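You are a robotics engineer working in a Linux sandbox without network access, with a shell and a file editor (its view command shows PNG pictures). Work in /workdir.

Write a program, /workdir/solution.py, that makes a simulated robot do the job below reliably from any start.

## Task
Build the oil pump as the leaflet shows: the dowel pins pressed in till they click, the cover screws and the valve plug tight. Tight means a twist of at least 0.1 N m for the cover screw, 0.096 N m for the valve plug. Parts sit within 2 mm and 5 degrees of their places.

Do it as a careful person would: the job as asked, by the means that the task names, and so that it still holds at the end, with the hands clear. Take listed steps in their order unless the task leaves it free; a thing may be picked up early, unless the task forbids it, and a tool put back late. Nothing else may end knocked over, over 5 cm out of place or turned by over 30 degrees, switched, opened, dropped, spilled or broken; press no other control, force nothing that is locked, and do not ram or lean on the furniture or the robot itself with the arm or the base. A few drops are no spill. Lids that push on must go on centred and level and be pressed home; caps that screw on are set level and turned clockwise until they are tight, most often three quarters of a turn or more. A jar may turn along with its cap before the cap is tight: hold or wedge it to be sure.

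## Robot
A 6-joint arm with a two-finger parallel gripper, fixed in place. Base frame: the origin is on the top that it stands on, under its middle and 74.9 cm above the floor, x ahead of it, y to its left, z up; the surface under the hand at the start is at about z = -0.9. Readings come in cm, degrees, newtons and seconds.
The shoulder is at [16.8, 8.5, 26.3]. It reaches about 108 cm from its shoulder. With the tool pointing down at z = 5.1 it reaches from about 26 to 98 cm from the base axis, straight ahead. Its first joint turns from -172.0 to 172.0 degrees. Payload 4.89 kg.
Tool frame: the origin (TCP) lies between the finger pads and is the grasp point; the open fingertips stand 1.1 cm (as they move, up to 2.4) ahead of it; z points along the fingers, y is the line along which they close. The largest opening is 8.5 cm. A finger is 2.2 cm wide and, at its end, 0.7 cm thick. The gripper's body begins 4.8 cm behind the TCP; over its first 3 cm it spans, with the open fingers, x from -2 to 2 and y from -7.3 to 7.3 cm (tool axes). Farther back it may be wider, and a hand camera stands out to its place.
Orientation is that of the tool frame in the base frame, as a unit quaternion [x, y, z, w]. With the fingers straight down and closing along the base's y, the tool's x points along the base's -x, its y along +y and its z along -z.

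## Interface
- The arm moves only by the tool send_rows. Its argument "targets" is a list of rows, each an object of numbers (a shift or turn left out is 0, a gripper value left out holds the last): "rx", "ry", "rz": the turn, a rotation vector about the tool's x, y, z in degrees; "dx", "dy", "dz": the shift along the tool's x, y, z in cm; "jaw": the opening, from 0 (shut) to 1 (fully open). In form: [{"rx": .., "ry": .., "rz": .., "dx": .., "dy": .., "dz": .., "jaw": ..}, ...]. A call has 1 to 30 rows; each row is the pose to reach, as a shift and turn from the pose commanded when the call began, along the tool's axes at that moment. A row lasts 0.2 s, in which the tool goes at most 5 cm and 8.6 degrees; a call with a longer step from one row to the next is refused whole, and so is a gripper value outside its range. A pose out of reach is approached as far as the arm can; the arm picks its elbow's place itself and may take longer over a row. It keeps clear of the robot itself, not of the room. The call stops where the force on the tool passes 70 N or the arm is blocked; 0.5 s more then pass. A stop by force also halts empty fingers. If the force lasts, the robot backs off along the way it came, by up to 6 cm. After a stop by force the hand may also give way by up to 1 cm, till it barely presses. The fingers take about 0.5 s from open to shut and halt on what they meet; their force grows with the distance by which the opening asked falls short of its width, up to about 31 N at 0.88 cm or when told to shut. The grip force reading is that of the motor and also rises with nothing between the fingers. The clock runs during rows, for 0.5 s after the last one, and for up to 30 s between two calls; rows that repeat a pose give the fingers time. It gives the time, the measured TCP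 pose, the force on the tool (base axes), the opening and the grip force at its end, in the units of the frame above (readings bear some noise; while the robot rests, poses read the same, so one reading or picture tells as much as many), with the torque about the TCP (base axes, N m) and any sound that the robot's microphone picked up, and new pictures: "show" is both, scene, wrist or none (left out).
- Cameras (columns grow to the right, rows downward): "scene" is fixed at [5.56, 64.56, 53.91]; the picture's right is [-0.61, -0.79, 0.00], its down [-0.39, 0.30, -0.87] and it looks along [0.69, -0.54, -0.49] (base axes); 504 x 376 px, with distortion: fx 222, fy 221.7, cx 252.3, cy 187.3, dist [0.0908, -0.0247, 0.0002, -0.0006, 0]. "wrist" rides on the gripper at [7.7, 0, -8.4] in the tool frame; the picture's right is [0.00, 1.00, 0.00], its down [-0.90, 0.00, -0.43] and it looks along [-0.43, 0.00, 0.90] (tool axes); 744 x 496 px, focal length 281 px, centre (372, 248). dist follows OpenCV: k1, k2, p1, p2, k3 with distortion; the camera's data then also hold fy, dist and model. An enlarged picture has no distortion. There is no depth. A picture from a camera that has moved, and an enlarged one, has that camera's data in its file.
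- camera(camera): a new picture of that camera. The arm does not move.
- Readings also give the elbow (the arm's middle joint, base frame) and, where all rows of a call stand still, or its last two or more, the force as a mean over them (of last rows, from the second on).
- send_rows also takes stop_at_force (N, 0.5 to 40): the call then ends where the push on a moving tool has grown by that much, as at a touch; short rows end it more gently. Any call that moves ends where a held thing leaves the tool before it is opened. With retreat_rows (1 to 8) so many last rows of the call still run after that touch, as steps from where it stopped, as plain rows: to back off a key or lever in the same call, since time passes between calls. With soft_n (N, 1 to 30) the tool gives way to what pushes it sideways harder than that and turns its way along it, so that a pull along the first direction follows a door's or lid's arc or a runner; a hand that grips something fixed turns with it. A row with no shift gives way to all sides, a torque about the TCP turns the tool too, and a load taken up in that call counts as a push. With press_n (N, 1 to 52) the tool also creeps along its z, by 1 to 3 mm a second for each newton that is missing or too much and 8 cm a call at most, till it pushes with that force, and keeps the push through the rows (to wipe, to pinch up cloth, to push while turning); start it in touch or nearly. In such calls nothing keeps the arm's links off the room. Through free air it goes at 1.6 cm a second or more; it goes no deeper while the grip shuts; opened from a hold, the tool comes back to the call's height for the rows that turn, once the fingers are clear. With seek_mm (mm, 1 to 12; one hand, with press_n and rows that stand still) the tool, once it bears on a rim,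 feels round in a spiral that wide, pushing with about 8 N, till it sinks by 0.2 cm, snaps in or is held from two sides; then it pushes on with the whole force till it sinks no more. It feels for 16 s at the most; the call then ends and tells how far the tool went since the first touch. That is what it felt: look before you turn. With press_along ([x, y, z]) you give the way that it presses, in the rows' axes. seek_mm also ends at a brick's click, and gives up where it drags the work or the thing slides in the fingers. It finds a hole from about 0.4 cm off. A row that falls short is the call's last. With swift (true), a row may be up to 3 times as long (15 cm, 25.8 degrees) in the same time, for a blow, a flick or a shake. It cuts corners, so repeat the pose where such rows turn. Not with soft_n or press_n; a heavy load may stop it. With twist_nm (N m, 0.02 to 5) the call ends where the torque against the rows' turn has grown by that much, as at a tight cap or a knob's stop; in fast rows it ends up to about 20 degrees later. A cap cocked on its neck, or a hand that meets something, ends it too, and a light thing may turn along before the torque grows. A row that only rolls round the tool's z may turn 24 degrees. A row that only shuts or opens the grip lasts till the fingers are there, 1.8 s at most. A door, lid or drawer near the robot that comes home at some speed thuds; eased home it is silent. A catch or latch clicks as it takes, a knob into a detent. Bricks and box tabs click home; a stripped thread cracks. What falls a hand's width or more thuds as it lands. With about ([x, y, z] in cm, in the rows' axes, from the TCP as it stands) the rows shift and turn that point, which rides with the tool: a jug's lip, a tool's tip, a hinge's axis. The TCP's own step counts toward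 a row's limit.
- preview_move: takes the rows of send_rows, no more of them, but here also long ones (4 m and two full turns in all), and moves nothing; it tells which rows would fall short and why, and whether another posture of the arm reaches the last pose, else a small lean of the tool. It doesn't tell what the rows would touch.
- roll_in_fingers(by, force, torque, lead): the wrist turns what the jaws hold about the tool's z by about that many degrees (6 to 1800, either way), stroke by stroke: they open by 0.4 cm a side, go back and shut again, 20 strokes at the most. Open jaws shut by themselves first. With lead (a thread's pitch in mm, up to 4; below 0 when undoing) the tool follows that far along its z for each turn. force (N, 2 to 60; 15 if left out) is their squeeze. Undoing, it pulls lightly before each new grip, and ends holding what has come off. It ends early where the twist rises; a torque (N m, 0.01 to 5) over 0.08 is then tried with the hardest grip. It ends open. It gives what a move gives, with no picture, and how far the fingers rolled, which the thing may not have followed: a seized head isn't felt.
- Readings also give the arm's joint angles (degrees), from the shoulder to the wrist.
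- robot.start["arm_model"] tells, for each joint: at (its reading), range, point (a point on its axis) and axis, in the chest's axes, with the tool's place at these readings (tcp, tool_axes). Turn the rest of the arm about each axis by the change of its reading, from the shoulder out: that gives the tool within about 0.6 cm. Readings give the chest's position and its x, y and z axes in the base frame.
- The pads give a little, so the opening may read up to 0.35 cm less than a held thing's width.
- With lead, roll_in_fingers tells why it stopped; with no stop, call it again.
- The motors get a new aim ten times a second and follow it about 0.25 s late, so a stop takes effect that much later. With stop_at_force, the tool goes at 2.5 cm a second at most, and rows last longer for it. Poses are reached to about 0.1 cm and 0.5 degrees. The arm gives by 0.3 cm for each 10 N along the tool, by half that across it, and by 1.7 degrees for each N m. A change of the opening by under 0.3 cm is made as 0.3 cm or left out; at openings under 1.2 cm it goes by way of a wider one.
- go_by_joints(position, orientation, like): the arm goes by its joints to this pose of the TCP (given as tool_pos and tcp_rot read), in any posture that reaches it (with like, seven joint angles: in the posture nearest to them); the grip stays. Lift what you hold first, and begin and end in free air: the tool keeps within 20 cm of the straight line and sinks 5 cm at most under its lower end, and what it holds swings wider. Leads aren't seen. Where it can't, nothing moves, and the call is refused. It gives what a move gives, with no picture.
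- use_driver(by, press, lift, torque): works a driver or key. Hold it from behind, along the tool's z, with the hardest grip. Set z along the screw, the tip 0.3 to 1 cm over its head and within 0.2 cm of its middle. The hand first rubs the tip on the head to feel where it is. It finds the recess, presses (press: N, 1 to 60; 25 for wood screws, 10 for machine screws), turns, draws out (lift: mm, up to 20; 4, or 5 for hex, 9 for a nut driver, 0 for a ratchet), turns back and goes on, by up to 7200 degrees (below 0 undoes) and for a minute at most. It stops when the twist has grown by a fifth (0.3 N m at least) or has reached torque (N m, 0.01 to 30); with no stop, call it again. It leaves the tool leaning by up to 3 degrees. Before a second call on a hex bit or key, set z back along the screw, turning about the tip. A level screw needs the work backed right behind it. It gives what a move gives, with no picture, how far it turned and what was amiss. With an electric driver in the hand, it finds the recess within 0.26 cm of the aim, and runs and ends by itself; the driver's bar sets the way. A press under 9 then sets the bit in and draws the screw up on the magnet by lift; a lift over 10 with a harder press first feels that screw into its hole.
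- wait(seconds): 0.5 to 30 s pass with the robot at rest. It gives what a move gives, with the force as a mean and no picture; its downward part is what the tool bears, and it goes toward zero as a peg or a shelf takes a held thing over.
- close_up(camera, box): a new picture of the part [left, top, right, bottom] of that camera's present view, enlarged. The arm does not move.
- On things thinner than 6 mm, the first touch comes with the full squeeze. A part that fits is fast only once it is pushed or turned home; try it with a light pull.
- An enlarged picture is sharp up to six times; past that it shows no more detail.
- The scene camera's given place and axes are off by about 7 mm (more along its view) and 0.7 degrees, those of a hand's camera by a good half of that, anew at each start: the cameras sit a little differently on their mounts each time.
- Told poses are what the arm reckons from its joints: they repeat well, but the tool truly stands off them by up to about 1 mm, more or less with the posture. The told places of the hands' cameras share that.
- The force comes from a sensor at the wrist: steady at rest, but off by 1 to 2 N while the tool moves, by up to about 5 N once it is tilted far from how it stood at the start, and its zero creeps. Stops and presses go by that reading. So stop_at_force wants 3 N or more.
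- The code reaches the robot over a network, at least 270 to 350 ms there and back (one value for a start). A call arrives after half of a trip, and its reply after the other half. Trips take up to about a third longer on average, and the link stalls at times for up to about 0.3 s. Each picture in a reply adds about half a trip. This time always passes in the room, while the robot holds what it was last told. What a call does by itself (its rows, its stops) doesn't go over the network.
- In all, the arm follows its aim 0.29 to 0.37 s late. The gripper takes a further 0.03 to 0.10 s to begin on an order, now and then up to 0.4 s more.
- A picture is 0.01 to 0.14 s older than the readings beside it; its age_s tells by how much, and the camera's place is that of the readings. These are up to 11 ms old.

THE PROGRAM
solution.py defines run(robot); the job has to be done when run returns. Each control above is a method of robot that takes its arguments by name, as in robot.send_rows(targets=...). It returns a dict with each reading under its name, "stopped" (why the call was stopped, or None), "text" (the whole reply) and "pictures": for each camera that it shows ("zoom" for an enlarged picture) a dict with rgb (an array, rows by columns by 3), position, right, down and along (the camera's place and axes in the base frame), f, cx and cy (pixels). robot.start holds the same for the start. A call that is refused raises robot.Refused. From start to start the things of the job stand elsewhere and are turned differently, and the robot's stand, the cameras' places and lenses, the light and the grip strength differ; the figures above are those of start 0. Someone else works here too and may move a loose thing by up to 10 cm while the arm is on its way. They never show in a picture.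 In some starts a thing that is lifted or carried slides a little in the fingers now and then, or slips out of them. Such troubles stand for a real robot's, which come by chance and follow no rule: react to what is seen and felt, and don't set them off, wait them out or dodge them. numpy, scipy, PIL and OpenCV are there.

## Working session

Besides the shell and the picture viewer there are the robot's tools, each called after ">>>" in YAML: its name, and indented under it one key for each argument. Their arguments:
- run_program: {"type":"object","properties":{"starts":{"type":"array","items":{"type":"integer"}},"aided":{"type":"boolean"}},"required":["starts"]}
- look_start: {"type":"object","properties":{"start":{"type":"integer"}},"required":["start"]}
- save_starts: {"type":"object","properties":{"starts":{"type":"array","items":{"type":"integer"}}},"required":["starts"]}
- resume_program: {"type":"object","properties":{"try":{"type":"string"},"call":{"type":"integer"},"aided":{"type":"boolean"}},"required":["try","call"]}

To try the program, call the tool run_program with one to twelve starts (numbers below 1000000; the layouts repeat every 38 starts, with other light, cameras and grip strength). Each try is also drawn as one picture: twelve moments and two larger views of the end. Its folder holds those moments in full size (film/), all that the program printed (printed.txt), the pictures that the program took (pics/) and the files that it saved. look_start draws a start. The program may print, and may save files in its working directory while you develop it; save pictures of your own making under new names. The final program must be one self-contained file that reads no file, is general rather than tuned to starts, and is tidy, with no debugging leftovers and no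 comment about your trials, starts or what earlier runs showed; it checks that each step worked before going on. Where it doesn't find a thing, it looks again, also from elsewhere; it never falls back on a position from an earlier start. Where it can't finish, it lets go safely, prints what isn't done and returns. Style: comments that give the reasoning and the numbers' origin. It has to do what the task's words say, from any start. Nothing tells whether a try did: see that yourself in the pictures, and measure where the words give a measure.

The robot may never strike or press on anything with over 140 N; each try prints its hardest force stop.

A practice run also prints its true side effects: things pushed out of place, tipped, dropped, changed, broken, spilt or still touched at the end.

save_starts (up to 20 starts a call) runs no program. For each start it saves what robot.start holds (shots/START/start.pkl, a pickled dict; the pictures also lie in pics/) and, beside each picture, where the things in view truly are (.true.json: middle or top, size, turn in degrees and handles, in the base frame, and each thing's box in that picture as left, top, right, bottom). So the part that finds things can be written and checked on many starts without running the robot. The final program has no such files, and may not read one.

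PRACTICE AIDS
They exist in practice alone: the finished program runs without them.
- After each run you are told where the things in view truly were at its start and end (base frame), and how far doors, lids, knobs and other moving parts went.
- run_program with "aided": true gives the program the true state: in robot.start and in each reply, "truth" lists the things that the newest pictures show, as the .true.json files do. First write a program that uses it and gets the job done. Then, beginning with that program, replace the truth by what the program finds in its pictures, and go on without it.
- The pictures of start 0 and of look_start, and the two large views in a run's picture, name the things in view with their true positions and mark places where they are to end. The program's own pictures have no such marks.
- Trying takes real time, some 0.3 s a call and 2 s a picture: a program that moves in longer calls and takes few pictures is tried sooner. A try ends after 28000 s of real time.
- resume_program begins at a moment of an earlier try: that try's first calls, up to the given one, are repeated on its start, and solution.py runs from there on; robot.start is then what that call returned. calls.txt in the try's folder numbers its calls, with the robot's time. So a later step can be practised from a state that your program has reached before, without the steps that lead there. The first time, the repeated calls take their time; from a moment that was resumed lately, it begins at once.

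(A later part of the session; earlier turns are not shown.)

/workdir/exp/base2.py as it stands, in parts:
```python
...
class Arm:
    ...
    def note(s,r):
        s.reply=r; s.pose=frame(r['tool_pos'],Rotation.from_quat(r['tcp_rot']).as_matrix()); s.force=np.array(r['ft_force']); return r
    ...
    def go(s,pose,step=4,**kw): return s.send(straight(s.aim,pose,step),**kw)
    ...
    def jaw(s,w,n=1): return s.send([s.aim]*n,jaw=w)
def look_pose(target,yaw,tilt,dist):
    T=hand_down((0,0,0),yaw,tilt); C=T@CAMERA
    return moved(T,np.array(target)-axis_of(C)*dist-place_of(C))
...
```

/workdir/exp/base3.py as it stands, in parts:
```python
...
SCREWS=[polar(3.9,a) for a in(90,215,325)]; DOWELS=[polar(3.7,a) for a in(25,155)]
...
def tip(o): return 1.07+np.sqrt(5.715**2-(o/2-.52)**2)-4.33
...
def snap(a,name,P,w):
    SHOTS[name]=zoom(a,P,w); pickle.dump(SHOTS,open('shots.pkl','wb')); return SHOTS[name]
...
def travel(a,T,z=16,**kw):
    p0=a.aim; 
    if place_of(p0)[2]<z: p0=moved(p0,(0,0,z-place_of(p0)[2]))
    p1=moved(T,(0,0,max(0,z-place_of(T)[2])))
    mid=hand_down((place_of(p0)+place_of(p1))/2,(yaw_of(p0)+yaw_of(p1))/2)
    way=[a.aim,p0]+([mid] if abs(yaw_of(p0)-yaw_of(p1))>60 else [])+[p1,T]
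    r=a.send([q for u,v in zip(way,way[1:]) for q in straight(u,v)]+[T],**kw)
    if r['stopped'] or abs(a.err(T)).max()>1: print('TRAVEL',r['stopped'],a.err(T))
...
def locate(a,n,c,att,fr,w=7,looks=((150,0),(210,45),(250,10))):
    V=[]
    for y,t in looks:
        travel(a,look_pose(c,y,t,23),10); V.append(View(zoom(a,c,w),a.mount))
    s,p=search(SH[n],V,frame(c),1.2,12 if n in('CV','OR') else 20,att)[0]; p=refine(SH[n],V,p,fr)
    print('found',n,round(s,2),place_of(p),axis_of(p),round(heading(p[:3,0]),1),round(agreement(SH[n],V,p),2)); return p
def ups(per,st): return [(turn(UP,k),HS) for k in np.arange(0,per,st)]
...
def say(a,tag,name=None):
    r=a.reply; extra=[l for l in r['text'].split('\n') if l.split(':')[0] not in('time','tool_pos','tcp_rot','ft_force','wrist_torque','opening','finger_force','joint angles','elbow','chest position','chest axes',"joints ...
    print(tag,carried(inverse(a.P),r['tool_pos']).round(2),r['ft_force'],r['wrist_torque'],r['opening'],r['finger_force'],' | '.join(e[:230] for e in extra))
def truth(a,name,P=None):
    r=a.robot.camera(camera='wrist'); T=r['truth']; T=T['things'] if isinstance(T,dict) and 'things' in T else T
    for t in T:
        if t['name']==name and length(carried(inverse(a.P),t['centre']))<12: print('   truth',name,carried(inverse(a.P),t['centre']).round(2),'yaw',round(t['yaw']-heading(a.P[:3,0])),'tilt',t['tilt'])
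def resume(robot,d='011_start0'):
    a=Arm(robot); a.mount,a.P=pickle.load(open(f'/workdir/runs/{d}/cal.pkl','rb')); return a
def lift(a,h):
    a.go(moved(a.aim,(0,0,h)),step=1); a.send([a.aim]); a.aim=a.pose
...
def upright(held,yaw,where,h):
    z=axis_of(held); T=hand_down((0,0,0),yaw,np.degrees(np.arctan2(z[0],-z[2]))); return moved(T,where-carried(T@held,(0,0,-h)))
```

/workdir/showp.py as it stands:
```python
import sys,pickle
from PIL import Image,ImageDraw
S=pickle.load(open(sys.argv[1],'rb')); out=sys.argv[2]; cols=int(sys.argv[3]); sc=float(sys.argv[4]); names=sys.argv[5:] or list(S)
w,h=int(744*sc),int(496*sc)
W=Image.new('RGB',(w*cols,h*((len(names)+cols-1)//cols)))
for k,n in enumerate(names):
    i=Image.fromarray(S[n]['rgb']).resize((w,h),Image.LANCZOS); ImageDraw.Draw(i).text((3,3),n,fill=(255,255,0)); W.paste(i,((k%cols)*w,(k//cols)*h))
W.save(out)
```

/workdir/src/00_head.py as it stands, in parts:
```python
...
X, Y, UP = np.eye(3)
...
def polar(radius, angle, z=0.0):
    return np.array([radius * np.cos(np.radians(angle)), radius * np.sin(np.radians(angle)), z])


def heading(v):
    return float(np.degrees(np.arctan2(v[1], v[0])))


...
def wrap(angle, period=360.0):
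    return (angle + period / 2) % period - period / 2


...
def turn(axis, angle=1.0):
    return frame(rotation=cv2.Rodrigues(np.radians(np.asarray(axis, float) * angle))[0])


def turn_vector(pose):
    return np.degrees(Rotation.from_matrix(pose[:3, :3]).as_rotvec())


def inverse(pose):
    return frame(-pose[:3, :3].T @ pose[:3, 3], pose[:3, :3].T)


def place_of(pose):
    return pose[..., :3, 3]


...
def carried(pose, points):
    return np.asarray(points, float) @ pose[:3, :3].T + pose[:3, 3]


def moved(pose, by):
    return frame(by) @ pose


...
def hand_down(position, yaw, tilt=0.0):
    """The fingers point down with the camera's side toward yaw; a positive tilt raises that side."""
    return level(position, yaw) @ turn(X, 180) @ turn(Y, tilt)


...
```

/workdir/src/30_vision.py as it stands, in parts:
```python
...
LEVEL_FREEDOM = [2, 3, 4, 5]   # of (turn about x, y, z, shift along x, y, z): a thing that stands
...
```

View /workdir/pics/m.png

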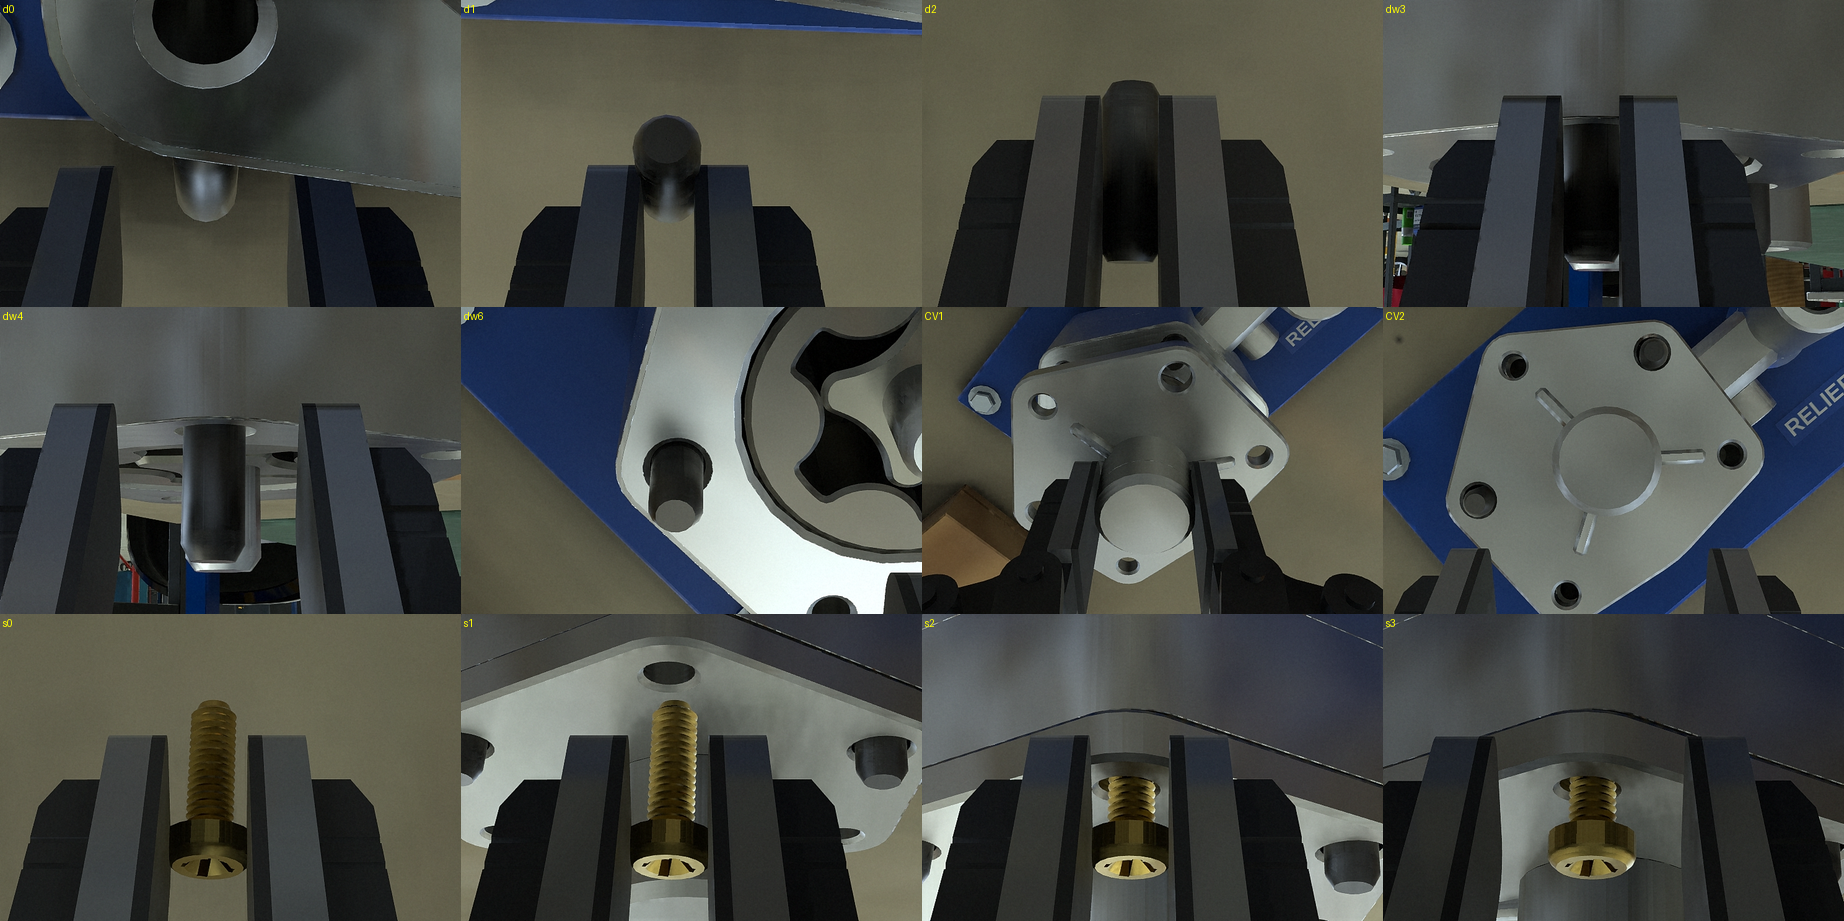

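```bash
cd /workdir && cat > exp/e10.py <<'EOF'
def run(robot):
    a=resume(robot); P=a.P
    S=carried(P,SCREWS[0]); T=hand_down(S+(0,0,1.75-.36+2.45),heading(P[:3,:3]@SCREWS[0]))
    travel(a,moved(T,(0,0,3)),12,jaw=2); a.go(T,step=.3,stop_at_force=5); say(a,'down'); print(a.reply['joint angles'],a.reply['time']); snap(a,'r0',S+(0,0,1),6)
    for k in range(8):
        r=a.note(robot.roll_in_fingers(by=360,torque=.13,lead=1.5,force=15)); a.aim=a.pose; say(a,'roll'); print(r['joint angles'][-1],r['time'],r['stopped']); truth(a,'cover screw'); snap(a,f'r{k+1}',S+(0,0,1),6)
        if k==0: print({k:v for k,v in r.items() if k not in('text','truth','pictures')})
        if r['stopped'] or carried(inverse(P),place_of(a.pose))[2]<3.15: break
EOF
cat src/00_head.py src/20_shapes.py src/30_vision.py exp/base2.py exp/base3.py exp/e10.py > solution.py
```

```text
(no output)
```

>>> resume_program:
  try: "012_start0"
  call: 166
  aided: true

```text
start 0: the program ran to its end; ended at 364 s after 6 calls; force stops 0; side effects: op screw0 is still touched; picture: runs/013_start0/film.png
truly, at the start (base frame, cm): outer rotor middle [73.5, -28.9, 3.2], turned 143.0 degrees; inner rotor middle [46.1, -8.0, 2.0], turned -86.0 degrees; pump cover middle [58.0, -32.4, 0.6], turned 138.0 degrees; relief plunger middle [30.5, 8.3, 0.1], turned -161.0 degrees; relief spring middle [40.3, 1.8, 0.2], turned 131.0 degrees; dowel pin middle [60.7, 2.5, -0.5], turned -45.0 degrees; cover screw middle [55.8, 28.5, -0.5], turned 174.0 degrees; cover screw middle [31.1, 21.6, -0.5], turned -179.0 degrees; cover screw middle [28.3, 19.6, -0.5], turned 87.0 degrees; valve plug middle [53.3, 16.6, 0.2], turned -84.0 degrees; leaflet middle [32.8, -36.0, 12.4], turned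 143.0 degrees; stubby screwdriver middle [33.5, -3.5, 4.7], turned -123.0 degrees; screwdriver stand middle [33.7, -3.2, 1.2], turned 142.0 degrees
truly, at the end (base frame, cm): pump cover middle [57.3, -11.2, 6.6], turned 130.0 degrees; relief plunger middle [30.5, 8.3, 0.1], turned -161.0 degrees; relief spring middle [40.3, 1.8, 0.2], turned 131.0 degrees; dowel pin middle [54.5, -9.3, 5.2], turned 155.0 degrees; dowel pin middle [58.8, -14.3, 5.2], turned -57.0 degrees; cover screw middle [54.9, -13.2, 5.7], turned 170.0 degrees; valve plug middle [53.3, 16.6, 0.2], turned -84.0 degrees; rotor block middle [71.4, -25.8, 0.6], turned 123.0 degrees; stubby screwdriver middle [33.5, -3.5, 4.7], turned -123.0 degrees; screwdriver stand middle [33.7, -3.2, 1.2], turned 142.0 degrees; screw block middle [42.2, 9.2, 0.0], turned 130.0 degrees; leaflet middle [32.8, -36.0, 12.4], turned 143.0 degrees
down [-0.03  3.91  3.88] [0.1, -0.3, -0.3] [0.04, 0.03, 0.01] 1.91 0.1 
[-30.8, 22.9, 0.0, 122.4, 145.1, 89.6, -71.2] 347.8
roll [0.02 3.88 4.09] [0.4, -1.0, 0.0] [0.15, 0.08, -0.01] 0.0 25.1 mean force: [1.03, -1.31, 0.95] | fingers rolled: 18.0 | strokes: 1 | stopped: the grip shut on nothing
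-52.7 362.4 the grip shut on nothing
   truth cover screw [0.01 3.8  0.62] yaw 39 tilt 0
{'stopped': 'the grip shut on nothing', 'time': 362.4, 'tool_pos': [54.83, -13.25, 9.17], 'tcp_rot': [-0.192, 0.981, 0.003, -0.002], 'ft_force': [0.4, -1.0, 0.0], 'mean force': [1.03, -1.31, 0.95], 'wrist_torque': [0.15, 0.08, -0.01], 'opening': 0.0, 'finger_force': 25.1, 'joint angles': [-30.6, 22.7, 0.0, 122.2, 144.5, 89.8, -52.7], 'elbow': [20.5, -7.72, 65.5], 'chest position': [0.02, -0.02, 26.3], 'chest axes': [[1.0, 0.0, 0.0], [0.0, 1.0, 0.0], [0.0, 0.0, 1.0]], 'fingers rolled': 18.0, 'strokes': 1}
```

```bash
cd /workdir && python3 showp.py runs/013_start0/shots.pkl pics/m.png 2 0.8; cat runs/013_start0/calls.txt | tail -7
```

```text
166 342.2 s send_rows
167 344.8 s send_rows
168 347.8 s send_rows
169 348.2 s close_up
170 362.4 s roll_in_fingers
171 362.7 s camera
172 363.3 s close_up
```

View /workdir/pics/m.png

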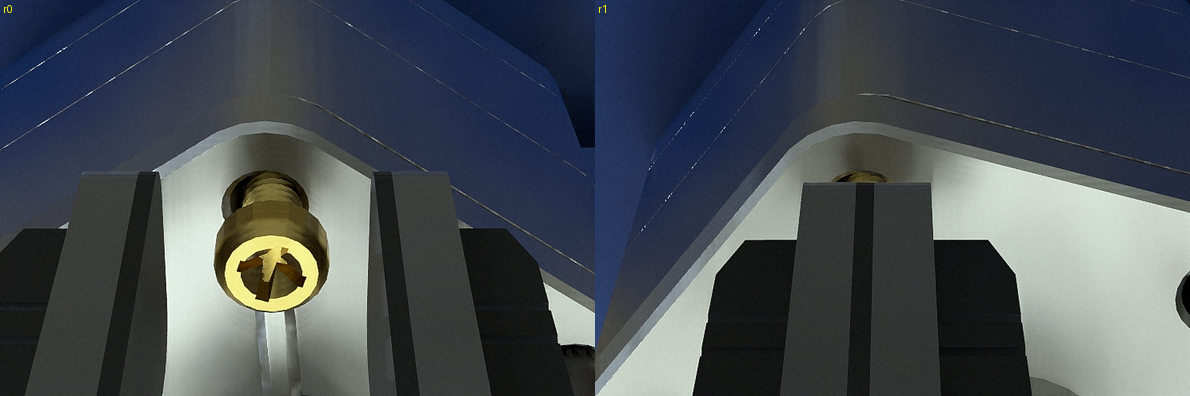

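```bash
cd /workdir && cat > exp/e10.py <<'EOF'
def run(robot):
    a=resume(robot); P=a.P
    S=carried(P,SCREWS[0]); T=hand_down(S+(0,0,.65+.25+2.45),heading(P[:3,:3]@SCREWS[0]))
    travel(a,moved(T,(0,0,3)),12,jaw=2); a.go(T,step=.3,stop_at_force=5); say(a,'down'); print(a.reply['joint angles'],a.reply['time']); snap(a,'r0',S+(0,0,1),6)
    for k,kw in enumerate((dict(by=360,force=15),dict(by=360,force=15,torque=.13),dict(by=360,force=15,torque=.13,lead=1.0),dict(by=360,force=15,torque=.13,lead=.01))):
        r=a.note(robot.roll_in_fingers(**kw)); a.aim=a.pose; say(a,'roll'); print(r['joint angles'][-1],r['time'],r['stopped']); truth(a,'cover screw'); snap(a,f'r{k+1}',S+(0,0,1),6)
        if r['opening']<.5: break
EOF
cat src/00_head.py src/20_shapes.py src/30_vision.py exp/base2.py exp/base3.py exp/e10.py > solution.py
```

```text
(no output)
```

>>> resume_program:
  try: "012_start0"
  call: 166
  aided: true

```text
start 0: the program ran to its end; ended at 450 s after 15 calls; force stops 1, the hardest at 113 N; side effects: op screw0 is still touched; picture: runs/014_start0/film.png
truly, at the start (base frame, cm): outer rotor middle [73.5, -28.9, 3.2], turned 143.0 degrees; inner rotor middle [46.1, -8.0, 2.0], turned -86.0 degrees; pump cover middle [58.0, -32.4, 0.6], turned 138.0 degrees; relief plunger middle [30.5, 8.3, 0.1], turned -161.0 degrees; relief spring middle [40.3, 1.8, 0.2], turned 131.0 degrees; dowel pin middle [60.7, 2.5, -0.5], turned -45.0 degrees; cover screw middle [55.8, 28.5, -0.5], turned 174.0 degrees; cover screw middle [31.1, 21.6, -0.5], turned -179.0 degrees; cover screw middle [28.3, 19.6, -0.5], turned 87.0 degrees; valve plug middle [53.3, 16.6, 0.2], turned -84.0 degrees; leaflet middle [32.8, -36.0, 12.4],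 turned 143.0 degrees; stubby screwdriver middle [33.5, -3.5, 4.7], turned -123.0 degrees; screwdriver stand middle [33.7, -3.2, 1.2], turned 142.0 degrees
truly, at the end (base frame, cm): pump cover middle [57.4, -11.1, 6.6], turned 131.0 degrees; relief plunger middle [30.5, 8.3, 0.1], turned -161.0 degrees; relief spring middle [40.3, 1.8, 0.2], turned 131.0 degrees; dowel pin middle [54.5, -9.3, 5.2], turned 155.0 degrees; cover screw middle [54.9, -13.2, 5.4], turned 92.0 degrees; valve plug middle [53.3, 16.6, 0.2], turned -84.0 degrees; rotor block middle [71.4, -25.8, 0.6], turned 123.0 degrees; stubby screwdriver middle [33.5, -3.5, 4.7], turned -123.0 degrees; screwdriver stand middle [33.7, -3.2, 1.2], turned 142.0 degrees; screw block middle [42.2, 9.2, 0.0], turned 130.0 degrees; leaflet middle [32.8, -36.0, 12.4], turned 143.0 degrees
down [-0.03  3.86  3.38] [0.2, -0.3, -0.7] [0.05, 0.06, 0.01] 1.91 0.1 
[-30.6, 23.7, 0.0, 122.4, 145.9, 89.8, -71.1] 347.8
roll [0.01 3.78 3.35] [0.0, 0.1, -0.3] [-0.02, 0.03, 0.0] 1.76 0.0 mean force: [0.06, -0.1, -1.26] | fingers rolled: 360.0 | strokes: 3
109.0 368.0 None
   truth cover screw [0.01 3.8  0.52] yaw -285 tilt 0
roll [0.02 3.8  3.26] [0.5, 0.0, 0.1] [0.01, 0.08, -0.01] 1.76 0.0 mean force: [0.37, -0.02, -0.47] | fingers rolled: 360.0 | strokes: 3
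108.8 396.1 None
   truth cover screw [0.01 3.8  0.42] yaw -285 tilt 0
roll [0.   3.81 3.13] [-0.3, -0.6, -0.4] [0.09, -0.01, 0.01] 1.76 0.0 mean force: [-0.17, -0.38, -0.23] | fingers rolled: 360.0 | strokes: 5
109.3 434.2 None
   truth cover screw [0.01 3.8  0.32] yaw 34 tilt 0
roll [0.13 3.86 3.15] [0.2, -0.4, -0.3] [0.04, -0.03, 0.02] 1.08 30.8 stops so far: 1, the hardest at 113 N | stopped: the force on the tool passed its limit at 113 N (the readings are from after the stop); the commanded pose is now the measured one | fingers rolled: 61.0 | strokes: 2
5.9 448.9 the force on the tool passed its limit at 113 N (the readings are from after the stop); the commanded pose is now the measured one
   truth cover screw [0.01 3.8  0.32] yaw -39 tilt 0
```

```bash
cd /workdir && python3 showp.py runs/014_start0/shots.pkl pics/m.png 3 0.7; ls runs/014_start0 runs/014_start0/film
```

```text
runs/014_start0:
calls.txt
film
film.png
pics
printed.txt
shots.pkl
solution.py

runs/014_start0/film:
00_341s.png
01_341s.png
02_368s.png
03_368s.png
04_368s.png
05_396s.png
06_396s.png
07_434s.png
08_434s.png
09_434s.png
10_450s.png
11_450s.png
```

View /workdir/pics/m.png

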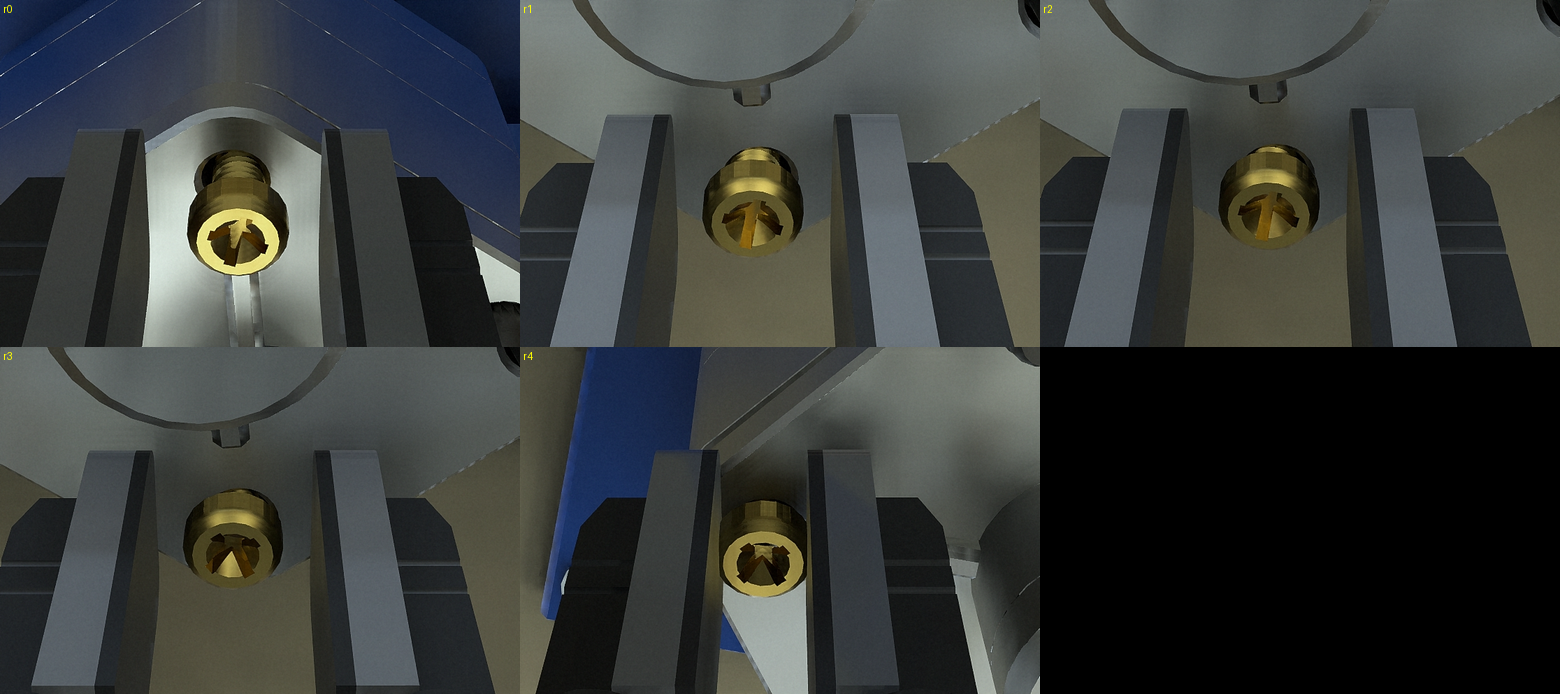

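```bash
cd /workdir && cat >> exp/base3.py <<'EOF'
def rows(a,R,**kw):
    r=a.note(a.robot.send_rows(targets=R,**kw))
    if r['stopped']: a.aim=a.aim@turn(UP,turn_vector(inverse(a.aim)@a.pose)[2])
    else: a.aim=a.aim@turn(UP,R[-1].get('rz',0))
    return r
EOF
cat > exp/e10.py <<'EOF'
def run(robot):
    a=resume(robot); P=a.P
    for n,S,y in (('face',carried(P,(0,-3,0)),0),('rib',carried(P,polar(2.9,215)),125),('hole',carried(P,polar(3.9,215)),125)):
        T=hand_down(S+(0,0,1.3+2.43),(heading(P[:3,0])+y)%180+90); travel(a,moved(T,(0,0,3)),12,jaw=0); a.go(T); a.go(moved(T,(0,0,-1)),step=.08,stop_at_force=4); say(a,n); lift(a,3)
    S=carried(P,SCREWS[0]); T=hand_down(S+(0,0,.65+.15+2.45),heading(P[:3,:3]@SCREWS[0])+55)
    travel(a,moved(T,(0,0,3)),12,jaw=1.7); a.go(T,step=.3,stop_at_force=5); say(a,'down'); t=a.reply['time']
    for k in range(30):
        r=rows(a,[{'jaw':0}]+[{'rz':22.*i} for i in range(1,6)],twist_nm=.08); 
        print(k,carried(inverse(P),r['tool_pos']).round(2),r['ft_force'],r['wrist_torque'][2],r['opening'],r['stopped'],r.get('heard'))
        if r['stopped'] or r['opening']<.8: break
        rows(a,[{'jaw':.2}]+[{'rz':-22.*i} for i in range(1,6)])
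    print(a.reply['time']-t); truth(a,'cover screw'); snap(a,'r',S+(0,0,1),6)
EOF
cat src/00_head.py src/20_shapes.py src/30_vision.py exp/base2.py exp/base3.py exp/e10.py > solution.py
```

```text
(no output)
```

>>> resume_program:
  try: "012_start0"
  call: 166
  aided: true

```text
start 0: the program ran to its end; ended at 482 s after 58 calls; force stops 0; side effects: op screw0 is still touched; picture: runs/015_start0/film.png
truly, at the start (base frame, cm): outer rotor middle [73.5, -28.9, 3.2], turned 143.0 degrees; inner rotor middle [46.1, -8.0, 2.0], turned -86.0 degrees; pump cover middle [58.0, -32.4, 0.6], turned 138.0 degrees; relief plunger middle [30.5, 8.3, 0.1], turned -161.0 degrees; relief spring middle [40.3, 1.8, 0.2], turned 131.0 degrees; dowel pin middle [60.7, 2.5, -0.5], turned -45.0 degrees; cover screw middle [55.8, 28.5, -0.5], turned 174.0 degrees; cover screw middle [31.1, 21.6, -0.5], turned -179.0 degrees; cover screw middle [28.3, 19.6, -0.5], turned 87.0 degrees; valve plug middle [53.3, 16.6, 0.2], turned -84.0 degrees; leaflet middle [32.8, -36.0, 12.4], turned 143.0 degrees; stubby screwdriver middle [33.5, -3.5, 4.7], turned -123.0 degrees; screwdriver stand middle [33.7, -3.2, 1.2], turned 142.0 degrees
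truly, at the end (base frame, cm): pump cover middle [57.4, -11.2, 6.6], turned 130.0 degrees; relief plunger middle [30.5, 8.3, 0.1], turned -161.0 degrees; relief spring middle [40.3, 1.8, 0.2], turned 131.0 degrees; dowel pin middle [54.5, -9.3, 5.2], turned 155.0 degrees; cover screw middle [54.9, -13.2, 5.1], turned -140.0 degrees; valve plug middle [53.3, 16.6, 0.2], turned -84.0 degrees; rotor block middle [71.4, -25.8, 0.6], turned 123.0 degrees; stubby screwdriver middle [33.5, -3.5, 4.7], turned -123.0 degrees; screwdriver stand middle [33.7, -3.2, 1.2], turned 142.0 degrees; screw block middle [42.2, 9.2, 0.0], turned 130.0 degrees; leaflet middle [32.8, -36.0, 12.4], turned 143.0 degrees
face [-0.09 -3.01  3.1 ] [-0.2, -0.7, -0.3] [0.07, -0.06, 0.0] 0.0 23.1 stopped in row 13: the force on the tool changed by as much as was asked; the commanded pose now lies on the row's line, as far along as the tool got
rib [-2.39 -1.65  3.09] [0.3, -0.7, -0.3] [0.11, 0.05, 0.01] 0.0 22.7 stopped in row 12: the force on the tool changed by as much as was asked; the commanded pose now lies on the row's line, as far along as the tool got
hole [-3.17 -2.27  3.1 ] [0.2, 0.2, -0.4] [-0.02, 0.03, 0.01] 0.0 22.3 stopped in row 13: the force on the tool changed by as much as was asked; the commanded pose now lies on the row's line, as far along as the tool got
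down [-0.04  3.91  3.26] [0.4, -0.6, 0.3] [0.08, 0.07, 0.0] 1.69 0.0 
0 [0.1  3.86 3.26] [-0.6, 4.3, 0.2] 0.02 1.04 None None
1 [0.11 3.87 3.28] [-0.5, 4.3, -0.3] 0.02 1.08 None None
2 [0.11 3.86 3.24] [0.0, 4.3, -0.3] 0.01 1.08 None None
3 [0.12 3.88 3.25] [-1.3, 4.1, 0.0] 0.0 1.08 None None
4 [0.1  3.86 3.25] [-2.6, 2.3, 0.1] 0.02 1.08 None None
5 [0.1  3.89 3.29] [-2.7, 1.9, 0.7] 0.0 1.08 None None
6 [0.1  3.87 3.24] [-2.8, 0.8, 1.0] 0.01 1.04 None None
7 [0.12 3.86 3.23] [-1.3, 2.0, -0.9] -0.01 1.08 None None
8 [0.12 3.89 3.34] [-2.4, 2.2, 0.0] 0.02 1.08 None None
9 [0.08 3.88 3.29] [-0.4, 4.0, 0.0] 0.01 1.04 None None
10 [0.13 3.89 3.28] [-2.5, 2.3, -0.5] -0.01 1.08 None None
11 [0.11 3.88 3.24] [-0.8, 4.2, 0.6] 0.01 1.04 None None
12 [0.09 3.9  3.31] [-2.4, 2.3, 0.1] 0.01 1.08 None None
13 [0.1  3.88 3.29] [-1.7, 2.7, -0.5] 0.01 1.04 None None
14 [0.12 3.86 3.28] [-1.8, 1.7, 0.2] 0.01 1.04 None None
15 [0.13 3.89 3.28] [-2.9, 2.0, 0.1] 0.0 1.04 None None
16 [0.09 3.86 3.25] [-0.4, 4.5, -0.5] 0.02 1.04 None None
17 [0.11 3.84 3.26] [-0.8, 4.1, -0.3] 0.01 1.08 None None
18 [0.08 3.88 3.26] [-0.6, 4.1, -0.4] 0.0 1.04 None None
19 [0.07 3.93 3.23] [-0.4, -0.4, -0.4] -0.01 1.04 stopped in row 6: the torque grew by the amount asked; the commanded pose is now the measured one None
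100.39999999999998
   truth cover screw [0.01 3.8  0.02] yaw -271 tilt 0
```

```bash
cd /workdir && head -8 runs/015_start0/printed.txt | cut -c1-120; tail -1 runs/015_start0/calls.txt
```

```text
face [-0.09 -3.01  3.1 ] [-0.2, -0.7, -0.3] [0.07, -0.06, 0.0] 0.0 23.1 stopped in row 13: the force on the tool changed
rib [-2.39 -1.65  3.09] [0.3, -0.7, -0.3] [0.11, 0.05, 0.01] 0.0 22.7 stopped in row 12: the force on the tool changed b
hole [-3.17 -2.27  3.1 ] [0.2, 0.2, -0.4] [-0.02, 0.03, 0.01] 0.0 22.3 stopped in row 13: the force on the tool changed 
down [-0.04  3.91  3.26] [0.4, -0.6, 0.3] [0.08, 0.07, 0.0] 1.69 0.0 
0 [0.1  3.86 3.26] [-0.6, 4.3, 0.2] 0.02 1.04 None None
1 [0.11 3.87 3.28] [-0.5, 4.3, -0.3] 0.02 1.08 None None
2 [0.11 3.86 3.24] [0.0, 4.3, -0.3] 0.01 1.08 None None
3 [0.12 3.88 3.25] [-1.3, 4.1, 0.0] 0.0 1.08 None None
224 481.4 s close_up
```

```bash
cd /workdir && cat > exp/e11.py <<'EOF'
def curve(a,steps):
    out=[]
    for d in steps:
        r=rows(a,[{'rz':d}]*2); out.append(f"{r['joint angles'][-1]}:{r['wrist_torque'][2]}{r.get('heard','')}")
    print(' '.join(out),r['ft_force'],r['opening'])
def run(robot):
    a=resume(robot); P=a.P
    curve(a,[1]*8+[3]*6); truth(a,'cover screw'); a.jaw(1.7); say(a,'open'); a.jaw(0); curve(a,[0,1,1,1,1,1]); a.jaw(1.7); truth(a,'cover screw'); lift(a,5)
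    W=locate(a,'tower',carried(P,(8.29,0,0)),ups(1,1),[3,4,5],8,((130,10),(200,35),(90,30))); print(place_of(inverse(P)@W))
    for n,c,h,w,nm in (('PL',[30.5,8.3,.1],1.03,1.44,'relief plunger'),('SP',[40.3,1.8,.13],1.06,1.22,'relief spring'),('PG',[53.3,16.6,.15],1.08,1.97,'valve plug')):
        p=locate(a,n,c,ups(60 if n=='PG' else 1,5),LEVEL_FREEDOM if n=='PG' else [3,4,5],7,((130,25),(100,45),(60,15)) if n!='SP' else ((130,25),(110,45),(120,35)))
        y=130 if n!='PG' else 130+wrap(heading(p[:3,0])-130,60)
        if n=='SP': y=40
        G=hand_down(place_of(p)+(0,0,h-(.8 if n!='SP' else .42)+tip(w)),y); travel(a,moved(G,(0,0,3)),jaw=w+1.2); a.go(G,step=.4,stop_at_force=5); a.jaw(0); say(a,'grip')
        held=inverse(a.pose)@p; held[1,3]=0
        T=upright(held,150,carried(W,(0,0,.8)),h); travel(a,moved(T,(0,0,.5)),20); snap(a,n+'1',place_of(a.pose@held),6)
        a.go(moved(T,(0,0,-1.15)),step=.15,stop_at_force=4); say(a,'insert'); print('depth',place_of(T)[2]-place_of(a.pose)[2])
        if n=='PG': snap(a,n+'2',carried(W,(0,0,.8)),6); truth(a,nm); break
        a.jaw(w+1.2); snap(a,n+'2',carried(W,(0,0,.8)),6); travel(a,look_pose(carried(W,(0,0,.8)),150,22,19),10); snap(a,n+'3',carried(W,(0,0,.8)),6); truth(a,nm)
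EOF
cat src/00_head.py src/20_shapes.py src/30_vision.py exp/base2.py exp/base3.py exp/e11.py > solution.py; sed -i 's/e\[:230\]/e[:60]/' solution.py exp/base3.py
```

```text
(no output)
```

>>> resume_program:
  try: "015_start0"
  call: 224
  aided: true

```text
start 0: the program ran to its end; ended at 625 s after 81 calls; force stops 0; side effects: none; picture: runs/016_start0/film.png
truly, at the start (base frame, cm): outer rotor middle [73.5, -28.9, 3.2], turned 143.0 degrees; inner rotor middle [46.1, -8.0, 2.0], turned -86.0 degrees; pump cover middle [58.0, -32.4, 0.6], turned 138.0 degrees; relief plunger middle [30.5, 8.3, 0.1], turned -161.0 degrees; relief spring middle [40.3, 1.8, 0.2], turned 131.0 degrees; dowel pin middle [60.7, 2.5, -0.5], turned -45.0 degrees; cover screw middle [55.8, 28.5, -0.5], turned 174.0 degrees; cover screw middle [31.1, 21.6, -0.5], turned -179.0 degrees; cover screw middle [28.3, 19.6, -0.5], turned 87.0 degrees; valve plug middle [53.3, 16.6, 0.2], turned -84.0 degrees; leaflet middle [32.8, -36.0, 12.4], turned 143.0 degrees; stubby screwdriver middle [33.5, -3.5, 4.7], turned -123.0 degrees; screwdriver stand middle [33.7, -3.2, 1.2], turned 142.0 degrees
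truly, at the end (base frame, cm): pump cover middle [57.4, -11.2, 6.6], turned 130.0 degrees; relief plunger middle [30.5, 8.3, 0.1], turned -161.0 degrees; relief spring middle [40.3, 1.8, 0.2], turned 131.0 degrees; dowel pin middle [54.5, -9.3, 5.2], turned 155.0 degrees; dowel pin middle [58.8, -14.3, 5.2], turned -57.0 degrees; cover screw middle [54.9, -13.2, 5.1], turned -157.0 degrees; valve plug middle [53.3, 16.6, 0.2], turned -84.0 degrees; stubby screwdriver middle [33.5, -3.5, 4.7], turned -123.0 degrees; screw block middle [42.2, 9.2, 0.0], turned 130.0 degrees; screwdriver stand middle [33.7, -3.2, 1.2], turned 142.0 degrees; rotor block middle [71.4, -25.8, 0.6], turned 123.0 degrees; leaflet middle [32.8, -36.0, 12.4], turned 143.0 degrees
-49.7:0.0 -48.7:0.0 -47.7:0.01 -46.6:0.01 -45.7:0.01 -44.6:0.0 -43.7:0.02 -42.7:-0.01 -39.8:0.02 -36.8:0.03 -33.8:0.05 -30.7:0.09 -27.9:0.1 -24.9:0.1 [0.4, -0.6, 0.7] 1.04
   truth cover screw [0.01 3.8  0.02] yaw -287 tilt 0
open [0.11 3.91 3.2 ] [0.4, -0.6, 0.6] [0.09, 0.09, 0.0] 1.73 0.0 mean force: [0.13, -0.7, 0.27]
-24.9:0.04 -24.1:0.1 -23.0:0.1 -22.1:0.12 -21.1:0.14 -20.3:0.1 [-2.4, 0.7, 1.2] 1.04
   truth cover screw [0.01 3.8  0.02] yaw -288 tilt 0
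found tower 0.72 [52.57  -4.58   5.106] [0. 0. 1.] 0.0 0.85
[ 8.069 -0.044  0.021]
TRAVEL None [ 0.842 -2.962 -1.194 13.991 -2.395 18.692]
found PL 0.61 [30.469  8.3    0.15 ] [0. 0. 1.] 0.0 0.74
TRAVEL None [ 0.511 -2.97   6.129 14.052 -2.352 18.695]
grip [29.66  9.88  6.78] [-0.2, 0.2, -1.0] [0.03, 0.0, 0.0] 0.0 24.1 mean force: [-0.03, 0.05, -0.95]
TRAVEL None [ 3.626  1.603  7.301 14.077 -2.281 18.775]
insert [ 5.48 -4.94 19.88] [0.0, -0.7, -1.0] [0.13, 0.03, -0.01] 0.0 24.2 
depth -6.1313711918216285
TRAVEL None [ 3.746  3.147  7.338 13.903 -2.454 18.804]
TRAVEL None [ 2.737 -0.75   7.584 14.089 -2.626 18.747]
TRAVEL None [ 4.088  0.163  6.755 13.794 -2.407 18.598]
TRAVEL None [ 3.392 -0.212  7.207 14.095 -2.451 18.699]
found SP 0.71 [40.3    1.784 -0.018] [0. 0. 1.] 0.0 0.77
TRAVEL None [ 2.05  -0.074  8.213 13.961 -2.282 18.508]
grip [20.01  3.09  6.28] [0.0, -0.9, -1.0] [0.16, 0.02, 0.0] 0.0 25.0 mean force: [-0.02, -0.66, -1.03]
TRAVEL None [ 3.368  0.591  7.378 13.971 -2.551 18.861]
insert [ 8.12 -2.51 19.59] [0.6, -0.5, -1.4] [0.14, 0.14, 0.02] 0.0 25.2 
depth -6.238200691490881
TRAVEL None [ 3.766  3.207  7.318 14.056 -2.355 18.772]
TRAVEL None [-2.723  2.05  12.044 14.063 -2.615 18.64 ]
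TRAVEL None [-1.148  2.632 10.985 13.935 -2.068 18.822]
TRAVEL None [-2.998  1.018 12.226 13.949 -2.551 18.671]
found PG 0.4 [53.386 16.558 -0.066] [0. 0. 1.] 36.4 0.44
TRAVEL None [-3.356  2.862 12.68  13.993 -2.457 18.575]
grip [ 28.49 -14.27  10.37] [-0.5, -0.9, -0.5] [0.14, -0.06, -0.01] 0.0 24.5 mean force: [-0.51, -0.65, -0.63]
TRAVEL None [ 2.949 -0.725  7.416 14.184 -2.417 18.77 ]
insert [ 9.39 -1.2  22.47] [0.3, -0.7, -0.1] [0.11, 0.06, 0.02] 0.0 25.0 
depth -6.355743473007049
```

```bash
cd /workdir && head -3 runs/016_start0/printed.txt | cut -c1-320; tail -1 runs/016_start0/calls.txt; python3 showp.py runs/016_start0/shots.pkl pics/m.png 3 0.7
```

```text
-49.7:0.0 -48.7:0.0 -47.7:0.01 -46.6:0.01 -45.7:0.01 -44.6:0.0 -43.7:0.02 -42.7:-0.01 -39.8:0.02 -36.8:0.03 -33.8:0.05 -30.7:0.09 -27.9:0.1 -24.9:0.1 [0.4, -0.6, 0.7] 1.04
   truth cover screw [0.01 3.8  0.02] yaw -287 tilt 0
open [0.11 3.91 3.2 ] [0.4, -0.6, 0.6] [0.09, 0.09, 0.0] 1.73 0.0 mean force: [0.13, -0.7, 0.27]
305 624.7 s camera
```

View /workdir/pics/m.png

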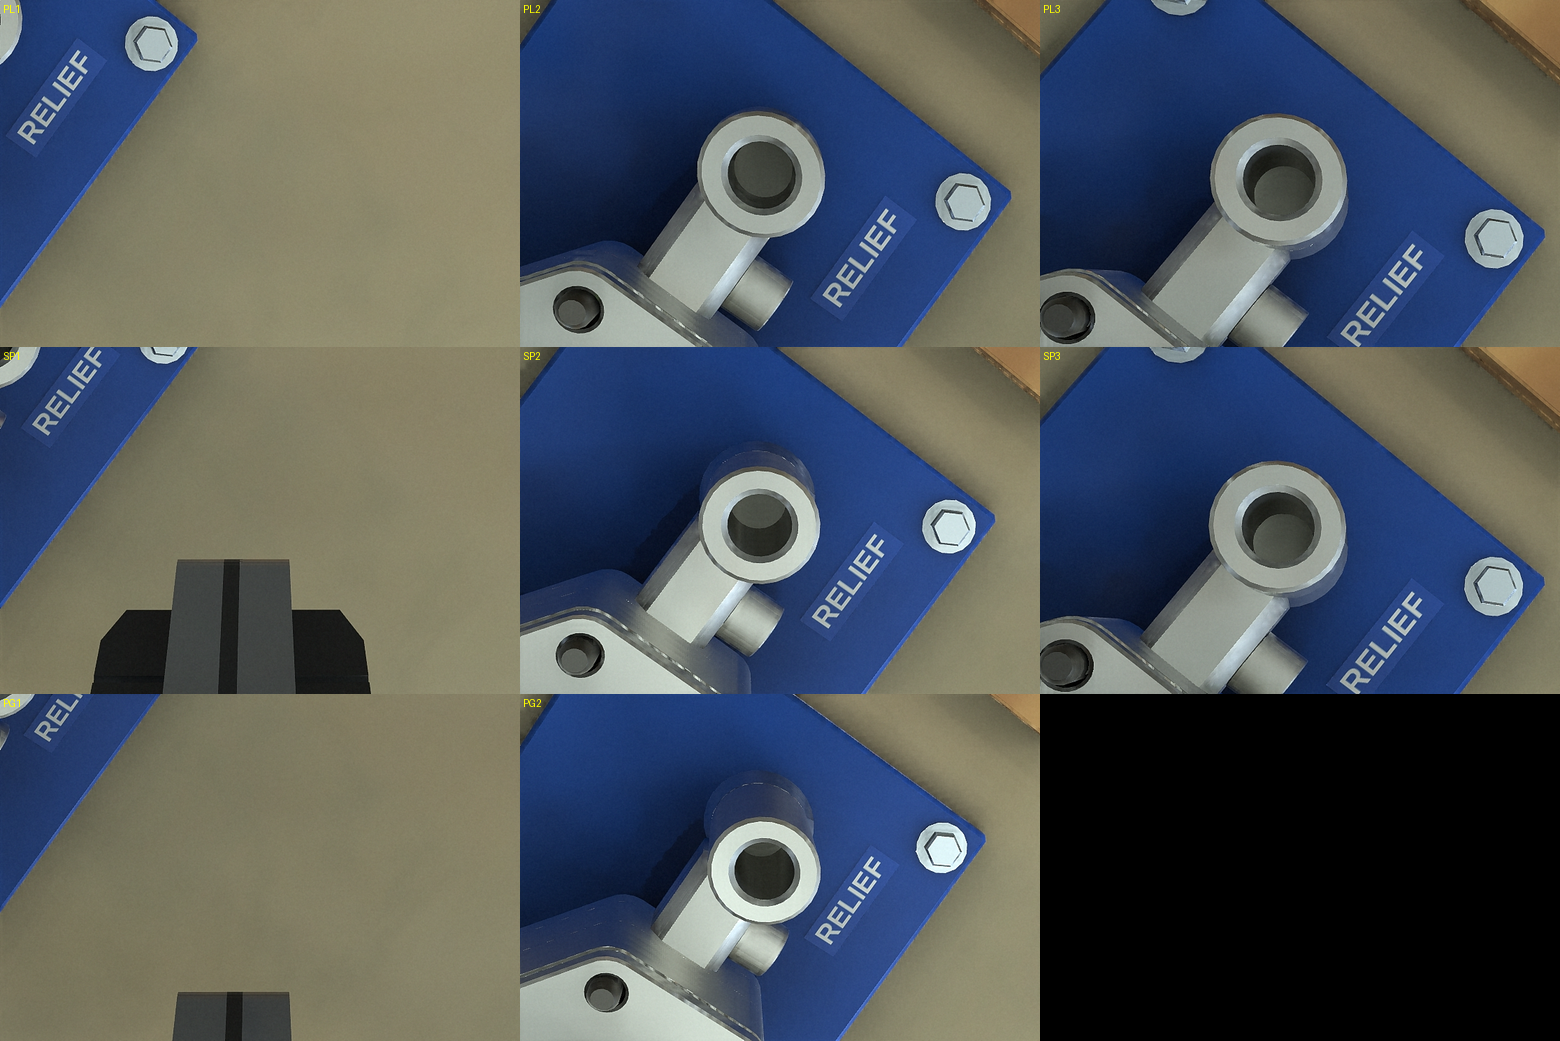

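```bash
cd /workdir && python3 -c "
import pickle
print(list(pickle.load(open('runs/008_start0/shots.pkl','rb'))),list(pickle.load(open('runs/005_start0/shots.pkl','rb'))))"; python3 showp.py runs/008_start0/shots.pkl pics/m.png 3 0.85 ST0 ST1 ST2 SB0 SB1 SB2 RB0 RB1 RB2
```

```text
['pump0', 'tower0', 'top0', 'pump1', 'tower1', 'top1', 'pump2', 'tower2', 'top2', 'pump3', 'tower3', 'top3', 'pump4', 'tower4', 'top4', 'pumpS', 'dw0', 'dw1', 'dw2', 'PG0', 'PG1', 'PG2', 'sc0', 'sc1', 'sc2', 'PL0', 'PL1', 'SP0', 'SP1', 'SB0', 'SB1', 'SB2', 'ST0', 'ST1', 'ST2', 'IR0', 'IR1', 'IR2', 'CV0', 'CV1', 'CV2', 'OR0', 'OR1', 'OR2', 'RB0', 'RB1', 'RB2'] ['pumpw0', 'pump0', 'pumpw1', 'pump1', 'pumpw2', 'pump2', 'pumpw3', 'pump3', 'pumpw4', 'pump4', 'OR0', 'OR1', 'CV0', 'CV1', 'IR0', 'IR1', 'SP0', 'SP1', 'PL0', 'PL1', 'DR0', 'DR1', 'SB0', 'SB1', 'dw0', 'dw1', 'PG0', 'PG1', 'sc0', 'sc1']
```

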